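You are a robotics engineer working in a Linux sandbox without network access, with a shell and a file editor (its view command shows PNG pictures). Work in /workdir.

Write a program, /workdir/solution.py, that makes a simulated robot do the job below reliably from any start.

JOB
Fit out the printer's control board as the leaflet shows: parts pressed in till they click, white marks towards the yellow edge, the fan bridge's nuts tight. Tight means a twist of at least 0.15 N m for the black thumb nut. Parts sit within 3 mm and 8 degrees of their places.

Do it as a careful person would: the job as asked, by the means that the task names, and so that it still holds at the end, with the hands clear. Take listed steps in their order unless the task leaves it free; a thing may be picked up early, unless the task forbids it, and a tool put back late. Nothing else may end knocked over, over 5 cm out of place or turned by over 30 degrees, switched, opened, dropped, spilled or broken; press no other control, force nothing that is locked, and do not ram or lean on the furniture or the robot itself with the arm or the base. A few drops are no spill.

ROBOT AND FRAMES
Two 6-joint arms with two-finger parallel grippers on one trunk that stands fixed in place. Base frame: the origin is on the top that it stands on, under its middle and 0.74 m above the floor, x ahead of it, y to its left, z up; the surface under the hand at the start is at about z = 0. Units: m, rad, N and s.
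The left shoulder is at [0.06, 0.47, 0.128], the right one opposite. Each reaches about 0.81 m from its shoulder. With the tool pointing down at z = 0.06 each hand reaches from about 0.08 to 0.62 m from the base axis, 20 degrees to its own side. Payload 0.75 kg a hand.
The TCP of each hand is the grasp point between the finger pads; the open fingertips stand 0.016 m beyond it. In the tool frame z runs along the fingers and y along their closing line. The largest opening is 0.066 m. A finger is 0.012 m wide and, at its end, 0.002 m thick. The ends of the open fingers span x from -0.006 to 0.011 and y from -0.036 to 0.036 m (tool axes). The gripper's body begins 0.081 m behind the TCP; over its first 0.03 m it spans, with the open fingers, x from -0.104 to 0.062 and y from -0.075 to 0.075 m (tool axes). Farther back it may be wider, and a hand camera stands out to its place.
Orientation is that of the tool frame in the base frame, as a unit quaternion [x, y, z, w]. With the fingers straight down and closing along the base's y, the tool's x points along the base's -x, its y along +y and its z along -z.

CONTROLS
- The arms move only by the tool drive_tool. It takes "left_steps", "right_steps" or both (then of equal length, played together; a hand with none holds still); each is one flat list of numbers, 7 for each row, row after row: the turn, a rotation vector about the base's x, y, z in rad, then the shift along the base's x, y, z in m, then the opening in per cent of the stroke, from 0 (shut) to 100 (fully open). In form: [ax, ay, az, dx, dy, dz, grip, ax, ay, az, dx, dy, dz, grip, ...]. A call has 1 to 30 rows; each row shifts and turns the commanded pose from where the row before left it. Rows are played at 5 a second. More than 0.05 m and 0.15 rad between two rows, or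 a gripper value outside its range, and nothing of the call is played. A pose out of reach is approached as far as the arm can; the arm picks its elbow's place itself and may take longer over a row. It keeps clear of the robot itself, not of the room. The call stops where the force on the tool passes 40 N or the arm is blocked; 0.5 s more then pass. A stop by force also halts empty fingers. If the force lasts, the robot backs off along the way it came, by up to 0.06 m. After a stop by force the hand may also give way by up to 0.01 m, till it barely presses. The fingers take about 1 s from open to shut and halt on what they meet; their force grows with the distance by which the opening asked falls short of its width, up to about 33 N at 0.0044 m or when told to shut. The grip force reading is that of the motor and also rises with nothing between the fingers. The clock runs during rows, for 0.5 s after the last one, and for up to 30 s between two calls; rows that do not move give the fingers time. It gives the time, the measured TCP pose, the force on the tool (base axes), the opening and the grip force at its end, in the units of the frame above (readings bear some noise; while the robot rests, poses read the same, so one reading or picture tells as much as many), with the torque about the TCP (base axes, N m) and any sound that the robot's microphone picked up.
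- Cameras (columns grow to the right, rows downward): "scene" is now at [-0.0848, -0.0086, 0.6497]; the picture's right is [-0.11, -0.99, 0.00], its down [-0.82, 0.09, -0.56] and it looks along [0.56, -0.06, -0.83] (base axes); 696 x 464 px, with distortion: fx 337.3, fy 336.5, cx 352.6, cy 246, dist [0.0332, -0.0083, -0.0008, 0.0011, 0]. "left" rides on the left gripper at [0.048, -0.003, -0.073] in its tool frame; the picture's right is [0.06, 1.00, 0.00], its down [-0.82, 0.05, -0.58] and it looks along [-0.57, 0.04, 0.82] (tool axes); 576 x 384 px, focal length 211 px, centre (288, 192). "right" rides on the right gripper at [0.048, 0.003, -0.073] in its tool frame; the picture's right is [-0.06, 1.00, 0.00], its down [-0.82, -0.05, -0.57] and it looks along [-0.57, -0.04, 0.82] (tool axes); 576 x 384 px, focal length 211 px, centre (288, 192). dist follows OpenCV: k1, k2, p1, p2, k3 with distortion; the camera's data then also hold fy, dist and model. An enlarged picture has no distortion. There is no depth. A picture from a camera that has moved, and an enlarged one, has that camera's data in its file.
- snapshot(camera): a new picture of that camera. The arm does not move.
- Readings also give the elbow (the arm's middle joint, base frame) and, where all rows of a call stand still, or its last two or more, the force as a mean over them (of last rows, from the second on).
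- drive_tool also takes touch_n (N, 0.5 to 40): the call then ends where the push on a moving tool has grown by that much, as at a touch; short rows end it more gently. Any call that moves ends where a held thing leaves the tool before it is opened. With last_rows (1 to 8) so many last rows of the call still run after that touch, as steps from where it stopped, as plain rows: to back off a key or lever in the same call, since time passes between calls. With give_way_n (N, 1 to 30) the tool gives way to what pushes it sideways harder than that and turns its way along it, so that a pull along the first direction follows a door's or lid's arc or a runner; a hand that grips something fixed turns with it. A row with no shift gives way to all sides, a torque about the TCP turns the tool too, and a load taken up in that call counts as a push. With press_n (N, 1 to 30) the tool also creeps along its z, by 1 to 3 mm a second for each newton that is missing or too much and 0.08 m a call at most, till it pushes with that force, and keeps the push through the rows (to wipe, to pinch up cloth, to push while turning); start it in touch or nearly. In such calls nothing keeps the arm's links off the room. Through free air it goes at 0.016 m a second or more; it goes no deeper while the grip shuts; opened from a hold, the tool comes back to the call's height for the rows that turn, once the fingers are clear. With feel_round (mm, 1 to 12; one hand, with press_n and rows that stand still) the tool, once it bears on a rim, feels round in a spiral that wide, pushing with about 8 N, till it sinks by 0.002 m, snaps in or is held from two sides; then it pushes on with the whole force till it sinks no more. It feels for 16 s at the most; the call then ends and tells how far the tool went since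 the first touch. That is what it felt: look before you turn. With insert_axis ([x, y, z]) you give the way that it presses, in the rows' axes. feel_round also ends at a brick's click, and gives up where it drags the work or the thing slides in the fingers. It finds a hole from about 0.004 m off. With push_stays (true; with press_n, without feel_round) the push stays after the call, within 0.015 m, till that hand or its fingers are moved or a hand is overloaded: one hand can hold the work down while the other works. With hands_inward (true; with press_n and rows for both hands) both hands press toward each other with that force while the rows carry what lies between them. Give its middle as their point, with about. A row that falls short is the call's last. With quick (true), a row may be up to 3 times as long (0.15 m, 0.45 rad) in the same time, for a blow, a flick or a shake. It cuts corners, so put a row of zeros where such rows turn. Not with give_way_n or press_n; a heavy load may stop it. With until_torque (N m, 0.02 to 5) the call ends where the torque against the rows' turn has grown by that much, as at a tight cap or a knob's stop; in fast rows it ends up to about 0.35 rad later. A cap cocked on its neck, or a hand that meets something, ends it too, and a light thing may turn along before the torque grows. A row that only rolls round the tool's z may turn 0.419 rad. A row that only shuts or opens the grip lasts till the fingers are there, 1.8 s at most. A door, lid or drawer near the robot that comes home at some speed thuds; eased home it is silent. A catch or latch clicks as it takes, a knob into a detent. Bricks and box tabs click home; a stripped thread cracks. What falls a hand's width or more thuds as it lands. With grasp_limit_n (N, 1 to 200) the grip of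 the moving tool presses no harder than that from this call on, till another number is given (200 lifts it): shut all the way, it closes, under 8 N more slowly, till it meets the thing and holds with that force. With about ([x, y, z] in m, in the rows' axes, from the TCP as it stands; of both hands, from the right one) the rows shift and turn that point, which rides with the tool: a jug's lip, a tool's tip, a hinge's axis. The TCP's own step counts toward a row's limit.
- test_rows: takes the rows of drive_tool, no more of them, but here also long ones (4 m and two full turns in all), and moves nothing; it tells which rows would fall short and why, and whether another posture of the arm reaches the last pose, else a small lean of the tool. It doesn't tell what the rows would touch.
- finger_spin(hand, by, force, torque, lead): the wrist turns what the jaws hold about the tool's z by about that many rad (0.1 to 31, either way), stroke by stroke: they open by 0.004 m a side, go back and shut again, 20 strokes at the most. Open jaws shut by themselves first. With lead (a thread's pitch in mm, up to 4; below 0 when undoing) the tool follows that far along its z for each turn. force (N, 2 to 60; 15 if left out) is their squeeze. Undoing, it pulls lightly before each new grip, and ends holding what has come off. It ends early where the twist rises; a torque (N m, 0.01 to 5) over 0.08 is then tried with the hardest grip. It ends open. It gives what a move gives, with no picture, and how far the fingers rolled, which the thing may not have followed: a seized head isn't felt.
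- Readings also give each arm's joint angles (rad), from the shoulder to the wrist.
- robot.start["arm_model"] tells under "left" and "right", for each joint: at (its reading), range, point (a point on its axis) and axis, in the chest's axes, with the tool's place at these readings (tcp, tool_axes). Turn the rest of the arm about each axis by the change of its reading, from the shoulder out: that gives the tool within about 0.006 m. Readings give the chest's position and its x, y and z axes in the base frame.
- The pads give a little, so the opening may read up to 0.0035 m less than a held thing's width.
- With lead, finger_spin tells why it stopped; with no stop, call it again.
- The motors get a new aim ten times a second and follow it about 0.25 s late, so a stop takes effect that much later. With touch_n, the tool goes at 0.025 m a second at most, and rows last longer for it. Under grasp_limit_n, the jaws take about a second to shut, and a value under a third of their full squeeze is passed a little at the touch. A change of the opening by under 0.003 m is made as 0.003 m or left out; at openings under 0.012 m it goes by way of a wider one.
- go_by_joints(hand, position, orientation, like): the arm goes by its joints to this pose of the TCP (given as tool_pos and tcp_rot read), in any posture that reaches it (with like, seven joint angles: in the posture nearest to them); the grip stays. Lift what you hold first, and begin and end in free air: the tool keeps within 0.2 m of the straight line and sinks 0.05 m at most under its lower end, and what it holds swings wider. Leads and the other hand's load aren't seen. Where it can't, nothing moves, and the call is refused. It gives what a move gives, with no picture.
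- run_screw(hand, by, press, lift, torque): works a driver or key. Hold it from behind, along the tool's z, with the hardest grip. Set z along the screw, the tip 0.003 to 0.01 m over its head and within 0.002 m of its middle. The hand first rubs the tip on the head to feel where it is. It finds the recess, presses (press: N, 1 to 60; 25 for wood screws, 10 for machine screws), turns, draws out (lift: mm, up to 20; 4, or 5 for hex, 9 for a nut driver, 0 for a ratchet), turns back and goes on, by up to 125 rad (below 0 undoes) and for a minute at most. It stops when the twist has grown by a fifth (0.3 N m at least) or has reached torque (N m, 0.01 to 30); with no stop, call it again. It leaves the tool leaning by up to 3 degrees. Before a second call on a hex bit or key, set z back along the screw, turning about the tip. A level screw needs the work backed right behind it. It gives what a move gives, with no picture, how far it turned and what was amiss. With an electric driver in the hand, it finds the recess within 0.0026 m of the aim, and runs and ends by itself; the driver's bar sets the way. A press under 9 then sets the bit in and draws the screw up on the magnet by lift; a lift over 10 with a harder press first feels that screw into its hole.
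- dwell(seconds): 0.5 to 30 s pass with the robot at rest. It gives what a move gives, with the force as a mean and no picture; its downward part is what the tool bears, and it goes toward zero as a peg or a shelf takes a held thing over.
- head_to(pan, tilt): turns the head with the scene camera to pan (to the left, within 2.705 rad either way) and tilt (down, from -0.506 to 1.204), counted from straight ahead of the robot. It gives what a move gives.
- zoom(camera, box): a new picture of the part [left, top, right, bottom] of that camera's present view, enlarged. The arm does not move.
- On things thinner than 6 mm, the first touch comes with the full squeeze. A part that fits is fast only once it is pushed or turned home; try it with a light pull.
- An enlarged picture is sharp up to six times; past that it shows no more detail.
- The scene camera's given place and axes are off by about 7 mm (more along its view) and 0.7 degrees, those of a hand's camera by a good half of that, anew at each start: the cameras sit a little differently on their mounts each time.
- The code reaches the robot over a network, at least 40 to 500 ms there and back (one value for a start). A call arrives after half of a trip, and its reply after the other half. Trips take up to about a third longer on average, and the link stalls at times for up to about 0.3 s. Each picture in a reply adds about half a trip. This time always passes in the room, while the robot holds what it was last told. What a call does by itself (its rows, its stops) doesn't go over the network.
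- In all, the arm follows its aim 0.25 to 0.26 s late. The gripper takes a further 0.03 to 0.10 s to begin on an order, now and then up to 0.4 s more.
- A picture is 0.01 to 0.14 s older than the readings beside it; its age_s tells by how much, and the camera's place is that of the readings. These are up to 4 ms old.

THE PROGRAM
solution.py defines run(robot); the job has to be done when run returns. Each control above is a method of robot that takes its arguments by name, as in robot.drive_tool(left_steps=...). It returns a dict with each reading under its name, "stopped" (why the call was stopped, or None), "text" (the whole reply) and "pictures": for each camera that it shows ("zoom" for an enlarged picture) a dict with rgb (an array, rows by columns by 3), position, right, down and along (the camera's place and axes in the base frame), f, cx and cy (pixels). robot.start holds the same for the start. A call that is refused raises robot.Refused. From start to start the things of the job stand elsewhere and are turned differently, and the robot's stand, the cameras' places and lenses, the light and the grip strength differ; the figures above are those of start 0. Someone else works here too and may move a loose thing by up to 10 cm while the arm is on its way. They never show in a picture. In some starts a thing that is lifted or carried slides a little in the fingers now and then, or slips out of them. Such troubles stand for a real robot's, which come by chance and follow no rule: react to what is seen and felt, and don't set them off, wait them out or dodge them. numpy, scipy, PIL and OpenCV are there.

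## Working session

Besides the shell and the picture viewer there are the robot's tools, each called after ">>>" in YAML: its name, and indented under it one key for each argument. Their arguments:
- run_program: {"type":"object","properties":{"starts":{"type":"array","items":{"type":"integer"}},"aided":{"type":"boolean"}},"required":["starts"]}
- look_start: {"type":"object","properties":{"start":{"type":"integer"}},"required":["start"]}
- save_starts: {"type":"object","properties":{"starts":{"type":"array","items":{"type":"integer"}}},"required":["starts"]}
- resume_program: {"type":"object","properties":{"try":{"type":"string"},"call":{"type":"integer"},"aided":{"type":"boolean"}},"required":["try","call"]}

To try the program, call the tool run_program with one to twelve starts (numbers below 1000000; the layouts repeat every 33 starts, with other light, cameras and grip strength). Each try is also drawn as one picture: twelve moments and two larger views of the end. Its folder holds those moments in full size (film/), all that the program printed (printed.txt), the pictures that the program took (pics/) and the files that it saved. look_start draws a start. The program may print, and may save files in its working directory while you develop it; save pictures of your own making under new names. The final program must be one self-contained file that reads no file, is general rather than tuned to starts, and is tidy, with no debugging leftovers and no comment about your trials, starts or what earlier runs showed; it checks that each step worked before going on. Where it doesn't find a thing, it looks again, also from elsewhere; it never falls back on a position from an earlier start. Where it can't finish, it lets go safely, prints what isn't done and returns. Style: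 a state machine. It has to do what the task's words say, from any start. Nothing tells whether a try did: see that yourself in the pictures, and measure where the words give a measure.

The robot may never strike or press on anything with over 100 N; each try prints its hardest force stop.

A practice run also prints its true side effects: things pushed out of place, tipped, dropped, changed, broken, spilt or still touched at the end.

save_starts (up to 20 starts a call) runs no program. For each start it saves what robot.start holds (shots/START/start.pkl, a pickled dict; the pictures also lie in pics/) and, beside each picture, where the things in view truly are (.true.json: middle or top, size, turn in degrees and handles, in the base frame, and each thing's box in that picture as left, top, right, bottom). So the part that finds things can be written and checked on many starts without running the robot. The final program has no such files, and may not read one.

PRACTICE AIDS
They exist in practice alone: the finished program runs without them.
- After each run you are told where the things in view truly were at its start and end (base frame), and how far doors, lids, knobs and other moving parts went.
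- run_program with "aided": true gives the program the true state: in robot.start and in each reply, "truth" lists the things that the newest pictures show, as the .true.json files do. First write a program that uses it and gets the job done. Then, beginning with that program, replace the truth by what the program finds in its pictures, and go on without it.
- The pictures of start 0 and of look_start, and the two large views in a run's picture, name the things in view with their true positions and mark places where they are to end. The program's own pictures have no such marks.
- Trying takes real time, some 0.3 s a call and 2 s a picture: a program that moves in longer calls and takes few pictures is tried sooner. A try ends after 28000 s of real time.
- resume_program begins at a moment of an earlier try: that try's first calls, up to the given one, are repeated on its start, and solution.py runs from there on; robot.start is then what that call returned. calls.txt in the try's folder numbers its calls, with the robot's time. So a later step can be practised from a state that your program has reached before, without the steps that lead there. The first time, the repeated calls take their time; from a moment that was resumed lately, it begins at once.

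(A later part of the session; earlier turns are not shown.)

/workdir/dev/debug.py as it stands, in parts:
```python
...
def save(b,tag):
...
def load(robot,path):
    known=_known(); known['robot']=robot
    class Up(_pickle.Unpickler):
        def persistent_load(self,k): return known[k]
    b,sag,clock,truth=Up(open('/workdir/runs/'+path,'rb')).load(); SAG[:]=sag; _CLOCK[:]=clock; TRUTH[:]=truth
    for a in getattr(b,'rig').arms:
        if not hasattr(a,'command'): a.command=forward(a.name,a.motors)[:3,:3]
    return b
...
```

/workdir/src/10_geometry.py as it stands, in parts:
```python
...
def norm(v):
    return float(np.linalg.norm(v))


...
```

```bash
cd /workdir && cat src/90_job.py
```

```text
# ---------------------------------------------------------------------------------------------
# The job
# ---------------------------------------------------------------------------------------------

# Tries to land a part, in mm beside its seat along the camera's view, where that camera judges worst.
ASIDES = (0, 0, 0, 1.2, -1.2, 2.2, -2.2)
DRAGGED = np.diag([0.016, 0.016, 0.035, 4, 4, 3])  # how far the work may have moved the board since the last look


class Job:
    """The state machine. Each state is a method that does one step, checks it, and returns the next state."""
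    MOST_FAILURES = 20  # for one part
    TWIST = 0.26        # N m to which the nuts are tightened
    WRIST_RANGE = 2.7   # rad that the wrist rolls each way to turn them

    def __init__(self, robot):
        self.bench = Bench(robot)
        self.rig, self.room, self.finder = self.bench.rig, self.bench.room, Finder(self.bench)
        self.todo = list(PLAN)
        self.planner = None     # for the part in hand
        self.part = None
        self.last_seen = None   # where that part was, if it has been lost
        self.arm = None         # the arm that last held it
        self.grasp = None       # with which the other hand is to take it over
        self.seat = None        # its pose in the board's frame when it is fitted
        self.calibrated = self.board_in_doubt = self.pressed = False
        self.failures = self.passes = self.strokes = 0

    def run(self, state):
        while state is not None:
            try:
                state = state()
            except FAULTS as trouble:
                print(f"{state.__name__}: {trouble}")
                self.failures += getattr(trouble, "weight", 1)
                self.board_in_doubt |= isinstance(trouble, Bump)
                state = self.recover if self.failures < self.MOST_FAILURES else self.give_up

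    # ----- getting ready

    def clear_view(self):
        """Takes both hands straight out to the sides."""
        for arm in self.rig.arms:
            self.rig.follow(arm, arm.line(forward(arm.name, arm.home), 35), 1)
        return self.calibrate

    def calibrate(self):
        for arm in self.rig.arms:
            self.bench.park(arm)
        self.bench.find_board()
        for arm in self.rig.arms:
            self.bench.calibrate(arm)
        self.calibrated = True
        self.finder.survey()
        return self.locate_bridge

    def locate_bridge(self):
        """The bridge lies among the small parts, so the hands have to know where."""
        if self.finder.find(BRIDGE) is None:
            raise Missing("the fan bridge is not to be found")
        return self.begin_part

    def begin_part(self):
        self.rig.latched = False
        if not self.todo:
            return self.finish
        self.planner = Planner(self.bench, *self.todo[0])
        self.part = self.last_seen = self.seat = None
        self.failures = self.strokes = 0
        return self.find

    def end_part(self):
        self.bench.parts.remove(self.part)
        self.bench.fitted.append((self.part.kind, self.seat))
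        self.todo.pop(0)
        return self.begin_part

    # ----- getting a part into the right hand, the right way round

    def find(self):
        kind = self.planner.kind
        self.part = self.finder.find(kind, self.last_seen)
        if self.part is None:
            raise Missing(f"no {kind.name} is to be found")
        return self.pick

    def lose(self, why):
        """Forgets the part, but not where it was."""
        part, self.part, self.seat, self.strokes = self.part, None, None, 0
        on_board = over_board(self.bench.board, part.middle) and part.middle[2] > BOARD_HEIGHT - 10
        self.last_seen = np.r_[part.middle[:2], 10 + BOARD_HEIGHT * on_board]
        self.bench.parts.remove(part)
        if part.holder is not None:
            part.holder.load = None
        raise Trouble(f"the {part.kind.name} {why}")

    def take(self, arm, grasp, back):
        """Closes a hand on the part, after a look from `back` mm short of it."""
        rig, bench, part = self.rig, self.bench, self.part
        loose, goal = part.holder is None, part.pose @ grasp.closing
        tight = loose and not grasp.slant and hand_clearance(goal[None], grasp.width[None], SPARE, self.planner.obstacles(part))[0] < 3.5
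        arm.grip, away = min(FULL_OPENING, grasp.width + 2 * (RELEASE if tight else SPARE)), -goal[:3, 2]
        self.room.approach(arm, goal @ shift(-back * Z), *([30 * Z + 15 * away] * loose), 35 * away)
        expected = part.pose
        astray = np.eye(4) if loose else bench.compare_hands(part, arm)
        if not bench.watch(arm, part, 0.04, 2.5, astray=astray) and not bench.hides(part.middle, arm.pose[None, :3, 3])[0]:
            rig.withdraw(arm, 40 * away)
            if loose:
                self.lose("is not where it was")
            raise Trouble(f"the other hand does not see the {part.kind.name}")
        if loose:
            bench.ground(part)
        moved = gap(expected, part.pose, part.kind.shape.middle)
        if norm(moved[3:]) > (10 if loose else 7) or norm(moved[:3]) > (12 if loose else 7) * DEG:
            rig.withdraw(arm, 40 * away)
            raise Trouble(f"the {part.kind.name} is not as it was")
        rig.settle(arm, part.pose @ grasp.closing @ shift(-(back - 2) * Z), 1.2, 3.0, 2)
        rig.move(arm, part.pose @ grasp.closing, 5)
        if gap(part.pose @ grasp.closing, arm.tool, TIP)[3:] @ away > 3 and arm.force @ away > 7:
            rig.withdraw(arm, 40 * away)
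            raise Trouble(f"a fingertip meets something on its way to the {part.kind.name}")
        rig.settle(arm, part.pose @ grasp.closing, 0.9, 0.8, 3)
        floor = hand_clearance(arm.tool[None], np.array([grasp.width]), SPARE, bench.floors())[0] if loose else np.inf
        if floor < 2.5 and carry(part.pose, part.kind.body.hull)[:, 2].max() - carry(arm.tool, TIP)[2] < 7:
            rig.move(arm, shift(-(max(0, floor) + 1) * Z) @ arm.tool)
            if arm.force[2] > 12:
                rig.relax(arm)
        error = gap(part.pose @ grasp.closing, arm.tool, TIP)[3:] @ goal[:3, :3]
        rig.set_grip(arm, 0)
        any_hold = loose and part.kind is not BRIDGE and part.middle[2] < BOARD_HEIGHT
        if not max(1.0, 2.0 if any_hold else grasp.width - 4.5) < arm.opening < grasp.width + 2.5:
            rig.set_grip(arm, grasp.width + 2 * SPARE + 3)
            rig.withdraw(arm, 45 * away)
            if loose:
                self.lose("was missed")
            raise Trouble(f"the other hand missed the {part.kind.name}")
        if not loose:
            part.holder.load = None
        part.pinch(arm, shift(-error * (1, 0, 1)) @ inverse(grasp.tool))

    def pick(self):
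        part, self.passes, self.seat = self.part, 0, None
        on_stud = part.kind is NUT and self.choose_stud()
        try:
            arm, grasp = self.planner.first_grasp(part)
        except Trouble:
            self.lose("cannot be taken as it seems to lie")
        self.bench.make_way(arm)
        self.take(arm, grasp, 17)
        if on_stud and not self.comes_off():
            return self.screw
        board, outline = self.bench.board, carry(part.pose, part.kind.body.points) * (1, 1, 0)
        if part.middle[2] < BOARD_HEIGHT and BOARD_BODY.distance(carry(inverse(board), outline + (BOARD_HEIGHT - 5) * Z)).min() < 2:
            self.rig.withdraw(arm, 8 * Z + 16 * unit((part.middle - board[:3, 3]) * (1, 1, 0)), 5)  # out from under the board's rim
        self.rig.withdraw(arm, 40 * Z, 8)
        return self.inspect

    def inspect(self):
        """Sees how the part sits in the hand, and decides how to go on."""
        part = self.part
        self.measure_hold(0.07, 1.5)
        _, hold, self.grasp = self.planner.onward(part.holder, self.planner.hold(part), FETCHING_OUT + 1 + self.failures)
        if hold is None or self.grasp is not None and self.passes >= 4:
            return self.put_down
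        if self.grasp is not None:
            return self.hand_over
        self.seat, self.strokes = self.planner.best_seat(part), 0
        self.rig.latched = self.pressed = False
        return {BRIDGE: self.lay_bridge, NUT: self.start_nut}.get(part.kind, self.insert)

    def measure_hold(self, angle, distance, picture=None):
        part, arm = self.part, self.part.holder
        if arm.opening < 1:
            self.lose("has slipped out")
        if self.bench.watch(arm, part, angle, distance, picture) or self.bench.watch(arm, part, 0.2, 4.0):
            return
        if part.kind is not BRIDGE:
            picture = arm.close_up(around(carry(arm.tool, TIP), part.kind.shape.radius + 15))
            near, _ = patch_near(picture, part.kind.colour, carry(inverse(arm.mount), TIP), 30)
            fit = locate(picture, part.kind, near, self.bench.covers(arm, part))
            if fit.good:
                anew = sighted(part.kind, arm, fit)
                part.pose, part.covariance, part.sure = anew.pose, anew.covariance, 0.0
                return
        raise Trouble(f"the {part.kind.name} is not to be made out in the hand")

    def hand_over(self):
        part, grasp, giver = self.part, self.grasp, self.part.holder
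        taker = self.rig.other(giver)
        self.passes += 1
        self.bench.make_way(giver)
        self.room.travel(giver, self.planner.meeting(part, grasp))
        self.take(taker, grasp, 20)
        self.rig.set_grip(giver, giver.opening + 1.2 + 2 * SPARE)
        self.rig.withdraw(giver, -60 * giver.tool[:3, 2], 8)
        return self.inspect

    def let_go(self, spare, back=22):
        part, arm = self.part, self.part.holder
        self.rig.relax(arm)
        part.place, part.holder, arm.load, self.arm = part.pose, None, None, arm
        part.loosen(1.5 * DEG, 0.7)
        self.rig.set_grip(arm, arm.opening + 1.2 + 2 * spare)
        if back:
            self.rig.withdraw(arm, -back * arm.tool[:3, 2], 5)

    def set_down(self):
        arm = self.part.holder
        self.bench.make_way(arm)
        goal = self.planner.resting_place(self.part)
        self.room.approach(arm, shift(6 * Z) @ goal, 40 * Z)
        self.rig.settle(arm, goal, 3, 1, 2)
        self.let_go(SPARE)
        self.rig.withdraw(arm, 30 * Z)

    def put_down(self):
        """Sets the part down in the open, to take it anew."""
        self.set_down()
        self.lose("had to be set down")

    # ----- pressing a part in

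    def see_socket(self, arm, picture, hidden):
        """The seat's pose in the base frame, as this picture shows it; or a wider one, if it shows too little."""
        bench, pivot = self.bench, self.seat[:3, 3]
        matcher, expected = Matcher(picture, bench.looks, None, hidden), inverse(arm.pose) @ bench.board
        spread = 1.5 * bench.calibration.spread(arm, pivot)
        fit = matcher.track(expected, spread + doubt(0.004, 1), pivot, 4, 0.66)
        if fit.edges < 0.62:
            fit = max(fit, matcher.track(expected, spread + DRAGGED, pivot, 5, 0.62), key=lambda fit: fit.score)
        if fit.edges < 0.52 or fit.edges * fit.seen < 160:
            matcher = Matcher(arm.close_up(around(carry(bench.board, pivot), 70)), bench.looks, None, hidden)
            wide = max((matcher.track(T, spread + DRAGGED, pivot, 4, 0.62) for T in (expected, fit.pose)), key=lambda fit: fit.score)
            fit = wide if wide.edges > min(0.55, fit.edges) else fit
        if fit.edges < 0.35:
            self.board_in_doubt = True
            raise Trouble("the socket is not to be made out")
        if fit.edges > 0.5:
            bench.note_board(arm.pose @ fit.pose, pivot)
        return arm.pose @ fit.pose @ self.seat

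    def socket_picture(self, arm):
        return arm.close_up(np.vstack([around(carry(self.bench.board, self.seat[:3, 3]), 32), carry(self.part.pose, self.part.kind.shape.hull)]))

    def sight(self, aside=0.0):
        """Sees the held part and its socket in one picture. Returns the seat's pose, so many mm off along the view."""
        arm = self.part.holder
        picture = self.socket_picture(arm)
        self.measure_hold(0.03, 0.7, picture)
        socket = self.see_socket(arm, picture, self.bench.covers(arm))
        return shift(aside * unit((socket - arm.pose)[:3, 3] * (1, 1, 0))) @ socket

    def offset(self, socket):
        """The held part's turn from its seat, and where the end of its stem is from the socket's mouth."""
        end = (0, 0, -self.part.kind.stem)
        T = inverse(socket) @ self.part.pose
        return turn_vector(T[:3, :3]), carry(T, end)

    def hover(self, socket, height):
        """The tool's pose that holds the end of the part's stem so high over the socket's mouth."""
        return socket @ shift((self.part.kind.stem + height) * Z) @ inverse(self.part.place)

    def bring(self, rim):
        """Brings the held part over a rim that lies so high over its socket's mouth."""
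        arm = self.part.holder
        self.bench.make_way(arm)
        self.room.approach(arm, self.hover(self.bench.board @ self.seat, rim + 7), 45 * Z, 25 * Z)

    def land(self, rim, points, aside):
        """Lowers the held part gently on that rim, steering by some points of it. Returns the seat's pose."""
        rig, part, arm = self.rig, self.part, self.part.holder
        socket = self.sight(aside)
        rig.settle(arm, self.hover(socket, rim + 2.5), 0.55, 1.5, 7, carry(part.place, points))
        heights = list(self.offset(socket)[1][2] + np.array([4, 2, 0]))
        while heights[-1] > rim - 3 and np.diff(heights[-3:]).min() < -0.6 and len(heights) < 10:
            rig.move(arm, self.hover(socket, heights[-1] - 2), 3)
            heights.append(self.offset(socket)[1][2])
        rig.push(arm, carry(part.pose, np.mean(points, 0)), [-4 * socket[:3, 2]] * 3)
        return socket

    def lift_off(self, rim, socket):
        """Lifts the held part clear of that rim, if it comes free; if it clicks or holds on to the board, it is let down again."""
        rig, arm = self.rig, self.part.holder
        rig.relax(arm)
        start, low = arm.tool, self.offset(socket)[1][2]
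        for pull in (5, 6, 7, 8, 9):
            if rig.latched:
                break
            rig.withdraw(arm, pull * Z, 3)
            rise = self.offset(socket)[1][2] - low
            if rise > 4 and (low < rim - 2 or self.part.kind is NUT) and self.has_risen(socket, max(2.5, 0.4 * rise)):
                break
            if rise > max(4, rim + 3.5 - low):
                return True
        rig.move(arm, start, 3)
        rig.settle(arm, start, 3, 1.5, 1)
        return False

    def has_risen(self, socket, height):
        """Whether the board is seen to have risen by so much, or is no longer to be made out."""
        arm = self.part.holder
        try:
            return (self.see_socket(arm, self.socket_picture(arm), self.bench.covers(arm)) - socket)[2, 3] > height
        except Trouble:
            return True

    def insert(self):
        part, arm, held = self.part, self.part.holder, self.part.place
        self.bring(0)
        for aside in ASIDES:
            self.land(0, [(0, 0, -part.kind.stem)], aside)
            socket = self.sight(aside)
            if self.push_in(socket):
                return self.release
            _, at = self.offset(socket)
            if -2.6 < at[2] < 2.5:  # it stands on the socket's rim, which tells how far from the camera it is
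                ray = unit(part.middle - arm.pose[:3, 3])
                part.pose = shift(ray * np.clip((at[2] + 0.4) / -(ray @ socket[:3, 2]), -2, 3)) @ part.pose
            if not self.lift_off(0, socket):
                return self.release
            if angle_between(held, part.place) > 18 * DEG:
                raise Trouble(f"the {part.kind.name} has swung round in the fingers")
        raise Trouble(f"the {part.kind.name} does not go in")

    def push_in(self, socket):
        """Pushes harder and harder, as long as the part goes straight in. Says whether it is in."""
        rig, part, arm = self.rig, self.part, self.part.holder
        (turned, first), bias = self.offset(socket), np.zeros(3)
        astray = norm(first[:2]) + 10 * abs(turned[2])
        if rig.latched or astray > 1.6 + 0.4 * (first[2] < -1.8) or first[2] < 0.7 - part.kind.stem:
            return rig.latched
        for force in (9, 14, 18, 22, 25):
            sway = np.r_[-socket[:3, :3] @ (turned + bias), 0, 0, 0]
            stopped = rig.push(arm, carry(part.pose, (0, 0, 0)), [-force * socket[:3, 2]] * 3, [sway] * 3)["stopped"]
            turned, at = self.offset(socket)
            bias += 0.7 * (turned - np.clip(turned, -1 * DEG, 1 * DEG))
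            if rig.latched:
                return True
            stuck = at[2] > -3.2 and at[2] > max(-1.8, first[2] - 0.6) or at[2] > -2.5 and force > 14
            if stopped or norm((at - first)[:2]) > 2.5 or at[2] < -3 - part.kind.stem or stuck and (force > 9 or astray > 0.9):
                return False
        return True

    def release(self):
        self.let_go(RELEASE)
        return self.check

    def see_placed(self, angle=0.04):
        """Looks at the part that has been let go. Returns its seat's pose in the base frame."""
        bench, part, arm = self.bench, self.part, self.arm
        picture = self.socket_picture(arm)
        seen = bench.watch(arm, part, angle, 1.5, picture)
        if seen < 0.55 and not max(seen, bench.watch(arm, part, 0.15, 4.0, picture)):
            self.rig.withdraw(arm, 40 * Z)
            self.board_in_doubt = True
            if self.is_fixed():
                raise Trouble(f"the {part.kind.name} is not to be made out at its place")
            self.lose("is not at its place")
        return self.see_socket(arm, picture, bench.covers(arm) + in_view(arm, [(part.kind.body, part.pose)]))

    def misfit(self):
        """The turn and shift of the part that has been let go from its seat."""
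        placed = inverse(self.see_placed()) @ self.part.pose
        return min((gap(np.eye(4), placed @ S) for S in self.part.kind.symmetry), key=lambda error: norm(error[:3]))

    def is_fixed(self):
        """Whether the part has clicked, or the nut is well on its thread."""
        return self.seat is not None and (self.strokes > 2 if self.part.kind is NUT else self.rig.latched)

    def check(self):
        """Looks whether the part sits home. One that stands straight in its socket, but has not clicked, is pressed on."""
        error = self.misfit()
        tilt, aside = norm(error[:3]), norm(error[3:5])
        if not self.rig.latched and not self.pressed and tilt < 4 * DEG and aside < 2.7:
            return self.press
        self.rig.withdraw(self.arm, 35 * Z)
        if not self.rig.latched or tilt > 7.5 * DEG or aside > 2.7:
            raise Trouble(f"the {self.part.kind.name} does not sit home")
        return self.end_part

    def press(self):
        """Presses the part home with the shut fingertips."""
        rig, part, arm = self.rig, self.part, self.arm
        top, down = carry(part.pose, part.kind.top), -self.bench.board[:3, 2]
        self.pressed = True
        rig.withdraw(arm, max(0.0, top[2] + 10 - carry(arm.tool, TIP)[2]) * Z)
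        rig.set_grip(arm, 0)
        if arm.opening < 1:
            over = shift(top - carry(arm.tool, TIP)) @ arm.tool
            rig.move(arm, shift(4 * Z) @ over, 6)
            rig.settle(arm, shift(3 * Z) @ over, 0.8, 1.5, 3)
            rig.move(arm, shift(-1 * Z) @ over, 2)
            for force in (10, 17, 23):
                sway = gap(arm.tool, over, TIP) * (1, 1, 1, 1, 1, 0)
                if norm(sway[3:]) > 4 or rig.push(arm, carry(arm.tool, TIP), [force * down] * 4, [sway] * 4)["stopped"] or rig.latched:
                    break
            rig.relax(arm)
            rig.withdraw(arm, 20 * Z, 6)
        rig.set_grip(arm, 30)
        part.loosen(2 * DEG, 2)
        return self.check

    # ----- the bridge and its nuts

    def lay_bridge(self):
        rig, part, arm = self.rig, self.part, self.part.holder
        self.bring(STUD)
        for aside in ASIDES:
            socket = self.land(STUD, [(0, y, 0) for _, y, _ in POSTS], aside)
            for _ in range(5):
                height = self.offset(socket)[1][2]
                rig.push(arm, part.middle, [-4 * socket[:3, 2]] * 3, [np.r_[gap(part.pose, socket)[:3], 0, 0, 0]] * 3)
                if self.offset(socket)[1][2] > height - 0.6:
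                    break
            socket = self.sight()
            if self.offset(socket)[1][2] < 2.5:
                self.let_go(RELEASE + 1)
                rig.withdraw(arm, 25 * Z)
                return self.check_bridge
            self.lift_off(STUD, socket)
        raise Trouble("the fan bridge does not go over its studs")

    def check_bridge(self):
        error = self.misfit()
        if norm(error[3:5]) > 3.5 or error[5] > 4.5 or norm(error[:3]) > 2.5 * DEG:
            raise Trouble("the fan bridge sits askew")
        return self.end_part

    def choose_stud(self):
        """The nut goes on the nearest free stud. Says whether it may be on it already."""
        board = self.bench.board
        self.todo.sort(key=lambda step: norm(carry(board, step[1]) - self.part.middle))
        self.seat = self.planner.seat = shift(self.todo[0][1])
        self.planner.targets = {}
        return norm(carry(inverse(board @ self.seat), self.part.middle) - 10 * Z) < 13

    def start_nut(self):
        """Sets the nut on its stud and gives it a first turn; a short one, if it is not held on the wrist's axis."""
        part, arm = self.part, self.part.holder
        self.bring(STUD_END)
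        for aside in ASIDES:
            self.land(STUD_END, [(0, 0, 0)], aside)
            self.strokes = 1
            socket = self.sight(aside)
            if norm(self.offset(socket)[1][:2]) < 1.3:
                wobble = norm(part.place[:2, 3]) + lean(part.place) / DEG
                stroke = 2 * np.arcsin(3 / wobble) if wobble > 3 else np.inf
                self.rig.roll(arm, min(stroke, self.WRIST_RANGE - arm.motors[5]), 0.2, until_torque=0.15)
                socket = self.sight(aside)
                if norm(self.offset(socket)[1][:2]) < 1.8:
                    return self.screw
            if not self.lift_off(STUD_END, socket):
                return self.screw
            self.strokes = 0
        raise Trouble("the nut does not find its stud")

    def comes_off(self):
        """Tries whether the held nut can be lifted off its stud; if not, it is on the thread."""
        self.strokes = max(3, self.strokes)
        if self.lift_off(STUD_END, self.sight()):
            self.strokes = 0
        return self.strokes == 0

    def regrip(self, roll):
        """Takes the nut anew, square to its stud, with the wrist rolled to this angle. Returns the nut's height."""
        rig, part = self.rig, self.part
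        if part.holder is not None:
            self.let_go(8, 0)
        arm = self.arm
        arm.grip = 40

        def grip_pose(seat, height, spare=0):
            joints = backward(arm.name, arm.eased(seat @ pose(DOWN, (0, 0, height + 4 + TIP[2])), spare))
            return forward(arm.name, np.r_[joints[:5], arm.joints[5]])

        seat = self.bench.board @ self.seat
        above = grip_pose(seat, np.clip(self.offset(seat)[1][2], 0, STUD_END) + 12, 9)
        if norm(gap(arm.tool, above)[3:]) > 35:
            self.bench.make_way(arm)
            self.room.travel(arm, backward(arm.name, arm.eased(shift(30 * Z) @ above)))
        rig.move(arm, above)
        rig.relax(arm)
        rig.wind(arm, roll)
        seat = self.see_placed(0.15)
        turned, at = self.offset(seat)
        if norm(at[:2]) > (9 if at[2] < 5.5 else 3.5) or lean(pose(DOWN) @ inverse(seat) @ part.pose) > 20 * DEG:
            self.strokes = part.sure = 0
            raise Trouble("the nut is off its stud")
        if norm(at[:2]) > 3 + self.failures:
            self.board_in_doubt = True
            raise Trouble("the nut and its stud are not seen in one place")
        part.place = seat @ pose(spin(2, turned[2]), at[2] * Z)
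        rig.settle(arm, grip_pose(seat, np.clip(at[2] - 1, 0, STUD_END)), 0.6, 1.3, 7, [TIP[2] * Z])
        rig.set_grip(arm, 0)
        part.pinch(arm, inverse(arm.tool) @ part.pose)
        if abs(arm.opening - 22.5) > 2.5:
            raise Trouble("the fingers missed the nut")
        return at[2]

    def screw(self):
        """Turns the nut on by one stroke of the wrist."""
        self.part.sure = np.inf
        height = self.regrip(-self.WRIST_RANGE)
        rig, arm = self.rig, self.arm
        self.strokes += 1
        if height > max(5, STUD_END + 3 - 0.6 * self.strokes) and self.comes_off():
            raise Trouble("the nut does not take the thread")
        if self.strokes > 16:
            raise Trouble("the nut does not get tight")
        rig.push(arm, self.part.middle, [-(3 if self.strokes < 4 else 0.1) * Z] * 2)
        return self.screw if rig.roll(arm, self.WRIST_RANGE - arm.motors[5], 0.3, until_torque=0.13) else self.tighten

    def tighten(self):
        """Turns on by small steps, till the nut holds against the twist; a push keeps the board from turning along."""
        arm, twists = self.arm, [0.0, 0.0]
        self.rig.push(arm, self.part.middle, [-6 * Z] * 2)
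        while arm.motors[5] < self.WRIST_RANGE + 0.1 and len(twists) < 14:
            self.rig.roll(arm, 0.05)
            twists.append(-arm.torque @ arm.tool[:3, 2])
            if min(twists[-2:]) > self.TWIST or np.sum(np.array(twists) > 0.75 * self.TWIST) > 6:
                self.let_go(8)
                return self.check_nut
        return self.screw

    def check_nut(self):
        """A nut that is tight before it is down has jammed, and is undone by a stroke."""
        if self.offset(self.see_placed(0.15))[1][2] < (4.6 if self.strokes > 5 else 3.5):
            self.rig.withdraw(self.arm, 30 * Z)
            return self.end_part
        self.regrip(self.WRIST_RANGE)
        self.rig.roll(self.arm, -self.WRIST_RANGE - self.arm.motors[5], 0.3)
        self.strokes = 1
        raise Trouble("the nut had jammed")

    # ----- when things go wrong

    def recover(self):
        if not self.calibrated:
            return self.calibrate
        if self.planner is None:
            return self.locate_bridge
        self.planner.whim, self.planner.targets = 0.1 * self.failures, {}
        for arm in self.rig.arms:
            self.rig.relax(arm)
        part = self.part
        if part is not None and part.holder is not None and (self.strokes or self.is_fixed()):
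            self.let_go(8 if part.kind is NUT else RELEASE)
        self.draw_back()
        if self.board_in_doubt:
            self.board_in_doubt = False
            self.bench.follow_board()
        if part is None:
            return self.find
        part.loosen(3 * DEG, 2)
        if part.holder is not None:
            return self.put_down if self.failures % 4 == 0 and part.holder.opening > 1 else self.inspect
        if self.strokes or self.is_fixed():
            part.place = self.bench.board @ self.seat @ shift(max(0, STUD_END - self.strokes) * Z * (part.kind is NUT))
            return self.screw if part.kind is NUT else self.check_again
        return self.pick

    def draw_back(self):
        """Takes the hands away from the board and from each other."""
        for arm in self.rig.arms:
            tips, other = carry(arm.tool, TIP), self.rig.other(arm)
            if arm.load is None and other.load is not None and norm(tips - other.load.middle) < 70:
                self.rig.set_grip(arm, max(arm.grip, arm.opening + 2 * SPARE))
                self.rig.withdraw(arm, -50 * arm.tool[:3, 2])
            elif over_board(self.bench.board, tips) and tips[2] < BOARD_HEIGHT + 70:
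                self.rig.withdraw(arm, 25 * Z)

    def check_again(self):
        """Looks from elsewhere at a part that has clicked, but did not seem to sit home."""
        views = [self.arm.pose]
        for _ in range(3):
            self.arm = self.finder.look_at(self.part.middle, (125, 200), earlier=views) or self.arm
            views.append(self.arm.pose)
            with contextlib.suppress(Trouble):
                error = self.misfit()
                if norm(error[3:]) < 3.5 and norm(error[:3]) < 8 * DEG and self.is_fixed():
                    return self.end_part
            if not self.is_fixed():
                raise Trouble("a part has come out of its socket again")
        print(f"Not sure: the {self.part.kind.name} has clicked, but was not seen to sit right")
        return self.end_part

    def give_up(self):
        """Lets go of everything, and says what is left."""
        print("Not done:", ", ".join(kind.name for kind, _ in self.todo))
        with contextlib.suppress(*FAULTS):
            if self.part is not None and self.part.holder is not None:
                self.set_down()
        return self.finish

    def finish(self):
        if self.rig.mishap:
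            print("Not sure: a fitted part was heard to come unlatched")
        for arm in self.rig.arms:
            with contextlib.suppress(*FAULTS):
                self.bench.park(arm)
        return None


def run(robot):
    job = Job(robot)
    job.run(job.clear_view)
```

```bash
mkdir -p /workdir/v && cd /tmp && cat > /workdir/dev/finalsheet.py <<'EOF'
import sys, glob, os
from PIL import Image, ImageDraw
run = sys.argv[1]
dirs = sorted(glob.glob(f'/workdir/runs/{run}_start*'))
if len(sys.argv) > 2: dirs = [d for d in dirs if d.split('start')[-1] in sys.argv[2:]]
W, H = 400, 267
sheet = Image.new('RGB', (W*4, H*((len(dirs)+1)//2)))
for i, d in enumerate(dirs):
    f = sorted(glob.glob(d+'/film/*.png'))[-1]
    im = Image.open(f).convert('RGB')
    w, h = im.size
    im = im.crop((int(w*0.36), int(h*0.33), int(w*0.66), int(h*0.63))).resize((W, H), Image.LANCZOS)
    ImageDraw.Draw(im).text((3,3), os.path.basename(d), fill=(255,255,0))
    sheet.paste(im, ((i%2)*2*W, (i//2)*H))
    p = sorted(glob.glob(d+'/pics/*.png'), key=lambda s: int(os.path.basename(s).split('_')[0]))[-1]
    im = Image.open(p).convert('RGB'); im.thumbnail((W, H))
    sheet.paste(im, ((i%2)*2*W+W, (i//2)*H))
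sheet.save('/workdir/v/a.png')
EOF
python3 /workdir/dev/finalsheet.py 046; for s in 200 201 202 203 204 205 206 207; do echo "== $s"; grep -c . /workdir/runs/046_start$s/printed.txt; grep -i "not done\|not sure" /workdir/runs/046_start$s/printed.txt; done; python3 -c "
from PIL import Image; import glob
print(Image.open(glob.glob('/workdir/runs/046_start200/film/11*')[0]).size)"
```

```text
== 200
1
== 201
10
== 202
3
== 203
5
== 204
3
== 205
3
== 206
1
== 207
8
(640, 400)
```

View /workdir/v/a.png

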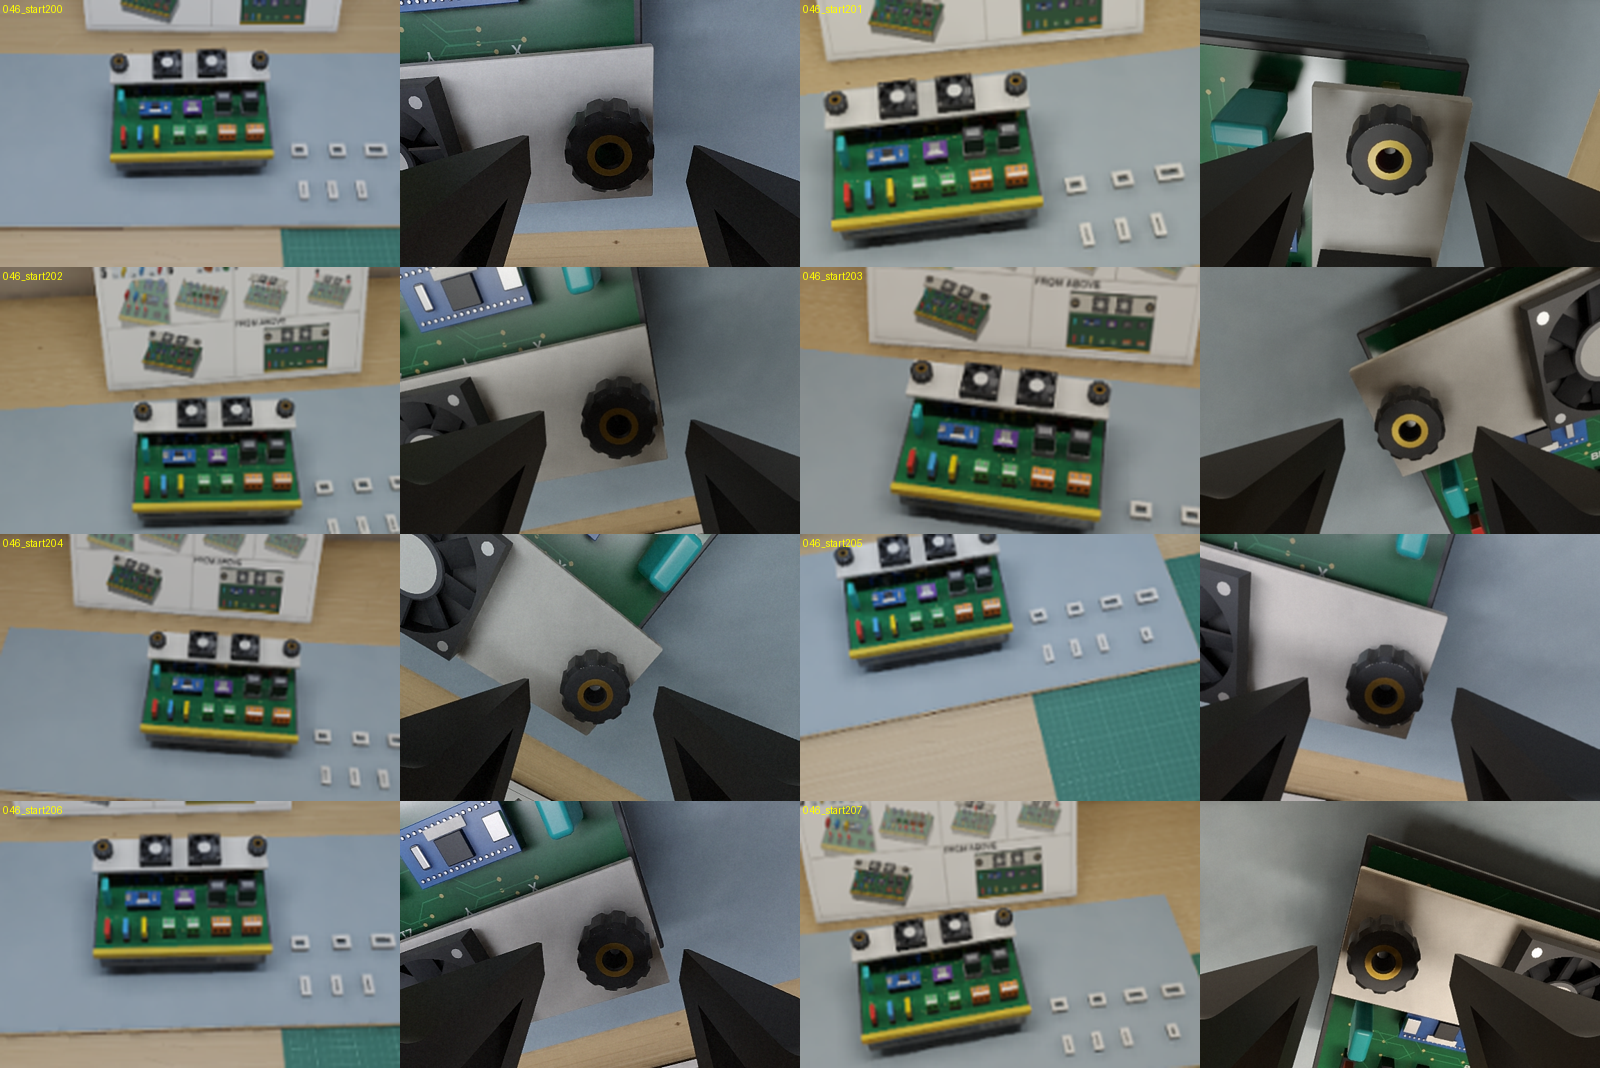

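```bash
cd /workdir && ls runs/046_start202/pics | head -8; cat runs/046_start202/pics/$(ls runs/046_start202/pics | grep json | sed -n 40p); echo; head -5 runs/046_start202/calls.txt; cat src/35_things.py | grep -n "PLAN" -A22 | head -60
```

```text
000_left.json
000_left.png
000_right.json
000_right.png
000_scene.json
000_scene.png
004_scene.json
004_scene.png
{"position": [0.3746, 0.1331, 0.1163], "right": [0.4016, -0.8832, 0.2422], "down": [-0.7496, -0.1651, 0.6409], "along": [-0.5261, -0.439, -0.7284], "f": 699.1, "cx": 278.1, "cy": 413.8, "age_s": 0.036}
1 2.8 s drive_tool
2 6.0 s drive_tool
3 6.0 s snapshot
4 6.5 s zoom
5 6.7 s snapshot
174:PLAN = ([(DRIVERS[colour], (44, y, 8.34)) for colour, y in zip(("blue", "blue", "gold", "gold", "red"), range(64, -65, -32))]
175-        + [(PROCESSOR, (0, 48, 7.91)), (WIRELESS, (0, -3, 7.91))]
176-        + [(STICK, (0, 92, 8.64)), (RELAY, (0, -44, 9.67)), (RELAY, (0, -81, 9.67))]
177-        + [(kind, (-44, y, 8.59)) for kind, y in zip(FUSES, (90, 68, 46))]
178-        + [(kind, (-44, y, 9.13)) for kind, y in ((GREEN_BLOCK, 16), (GREEN_BLOCK, -13), (ORANGE_BLOCK, -47), (ORANGE_BLOCK, -84))]
179-        + [(BRIDGE, BRIDGE_SEAT)] + [(NUT, post + 4 * Z) for post in POSTS])
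180-
181-
182-# ---------------------------------------------------------------------------------------------
183-# The gripper
184-# ---------------------------------------------------------------------------------------------
185-
186-TIP = np.array([3.2, 0.0, 16.0])  # middle of the fingertips, in the tool's frame
187-FULL_OPENING = 66.0
188-
189-
190-def finger(side):
191-    """One finger of the shut gripper, as two solids between sections (z, x from, x to, y from, y to)."""
192-    tip, waist = (16, -1.8, 8.2, 0, 1.6), (-24, -16.2, 16.7, 4.05, 18.8)
193-    rear = [waist, (-45, -24, 29, 6, 28), (-54, -27, 31, 7, 28), (-63, -24, 26, 7.9, 28)]
194-    return [(np.array([[x, side * y, z] for z, *span in sections for x in span[:2] for y in span[2:]], float), "black", 0.0)
195-            for sections in ([tip, waist], rear)]
196-
```

```bash
cd /tmp && cat > /workdir/dev/driversheet.py <<'EOF'
import sys, glob, os, json
import numpy as np
from PIL import Image, ImageDraw
run = sys.argv[1]
rows = [a.split(',') for a in sys.argv[2:]]   # start,x,y,yaw of the bridge
W, H = 300, 200
sheet = Image.new('RGB', (W*5, H*len(rows)))
for i, (s, x, y, yaw) in enumerate(rows):
    d = f'/workdir/runs/{run}_start{s}'
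    mid, a = np.array([float(x), float(y)]), np.radians(float(yaw))
    seats = [mid + k*np.array([-np.sin(a), np.cos(a)]) for k in (0.064, 0.032, 0, -0.032, -0.064)]
    proc = mid + 0.048*np.array([-np.sin(a), np.cos(a)]) - 0.044*np.array([np.cos(a), np.sin(a)])
    fs = sorted(glob.glob(d+'/pics/*zoom.json'), key=lambda s: int(os.path.basename(s).split('_')[0]))
    hits = []
    for f in fs:
        c = json.load(open(f)); im = Image.open(f[:-4]+'png'); w, h = im.size
        p = np.array(c['position'])
        r = np.array(c['along']) + np.array(c['right'])*(w/2-c['cx'])/c['f'] + np.array(c['down'])*(h/2-c['cy'])/c['f']
        if r[2] > -0.1: continue
        t = (0.072-p[2])/r[2]
        if not 0 < t*np.linalg.norm(r) < 0.17: continue
        q = (p + t*r)[:2]
        hits.append((f, q))
    n = [int(os.path.basename(f).split('_')[0]) for f, q in hits]
    # successive runs of pictures near the driver row
    groups, last = [], -99
    for (f, q), k in zip(hits, n):
        dist = [np.linalg.norm(q-s_) for s_ in seats]
        if min(dist) < 0.03:
            if k-last > 22: groups.append([])
            groups[-1].append(f); last = k
    groups = [g for g in groups if len(g) >= 2][:12]
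    print(s, [(os.path.basename(g[0])[:4], os.path.basename(g[-1])[:4]) for g in groups])
    json.dump([g[-1] for g in groups], open(f'/tmp/g_{s}.json', 'w'))
    for j, g in enumerate(groups[:5]):
        im = Image.open(g[-1][:-4]+'png').convert('RGB'); im.thumbnail((W, H))
        ImageDraw.Draw(im).text((3,3), s+' '+os.path.basename(g[-1])[:4], fill=(255,255,0))
        sheet.paste(im, (j*W, i*H))
sheet.save('/workdir/v/a.png')
EOF
python3 /workdir/dev/driversheet.py 046 201,0.375,0,-1 202,0.37,-0.053,-3 203,0.376,0.051,-1 204,0.38,-0.002,-1 205,0.375,0.002,-1 206,0.378,0.001,0 207,0.378,0.009,3
```

```text
201 [('129_', '186_'), ('221_', '239_'), ('279_', '292_'), ('325_', '361_'), ('1640', '1667')]
202 [('108_', '160_'), ('210_', '231_'), ('268_', '287_'), ('331_', '345_'), ('1199', '1279'), ('1461', '1516')]
203 [('130_', '145_'), ('205_', '237_'), ('285_', '301_'), ('339_', '351_'), ('384_', '400_'), ('694_', '735_'), ('1246', '1257')]
204 [('127_', '149_'), ('184_', '205_'), ('245_', '326_'), ('365_', '382_'), ('418_', '434_')]
205 [('134_', '150_'), ('187_', '206_'), ('243_', '257_'), ('298_', '313_'), ('352_', '366_'), ('1026', '1060')]
206 [('141_', '154_'), ('190_', '207_'), ('242_', '260_'), ('299_', '319_'), ('357_', '375_'), ('1022', '1032')]
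207 [('124_', '178_'), ('212_', '227_'), ('291_', '303_'), ('343_', '355_'), ('483_', '501_'), ('1363', '1589')]
```

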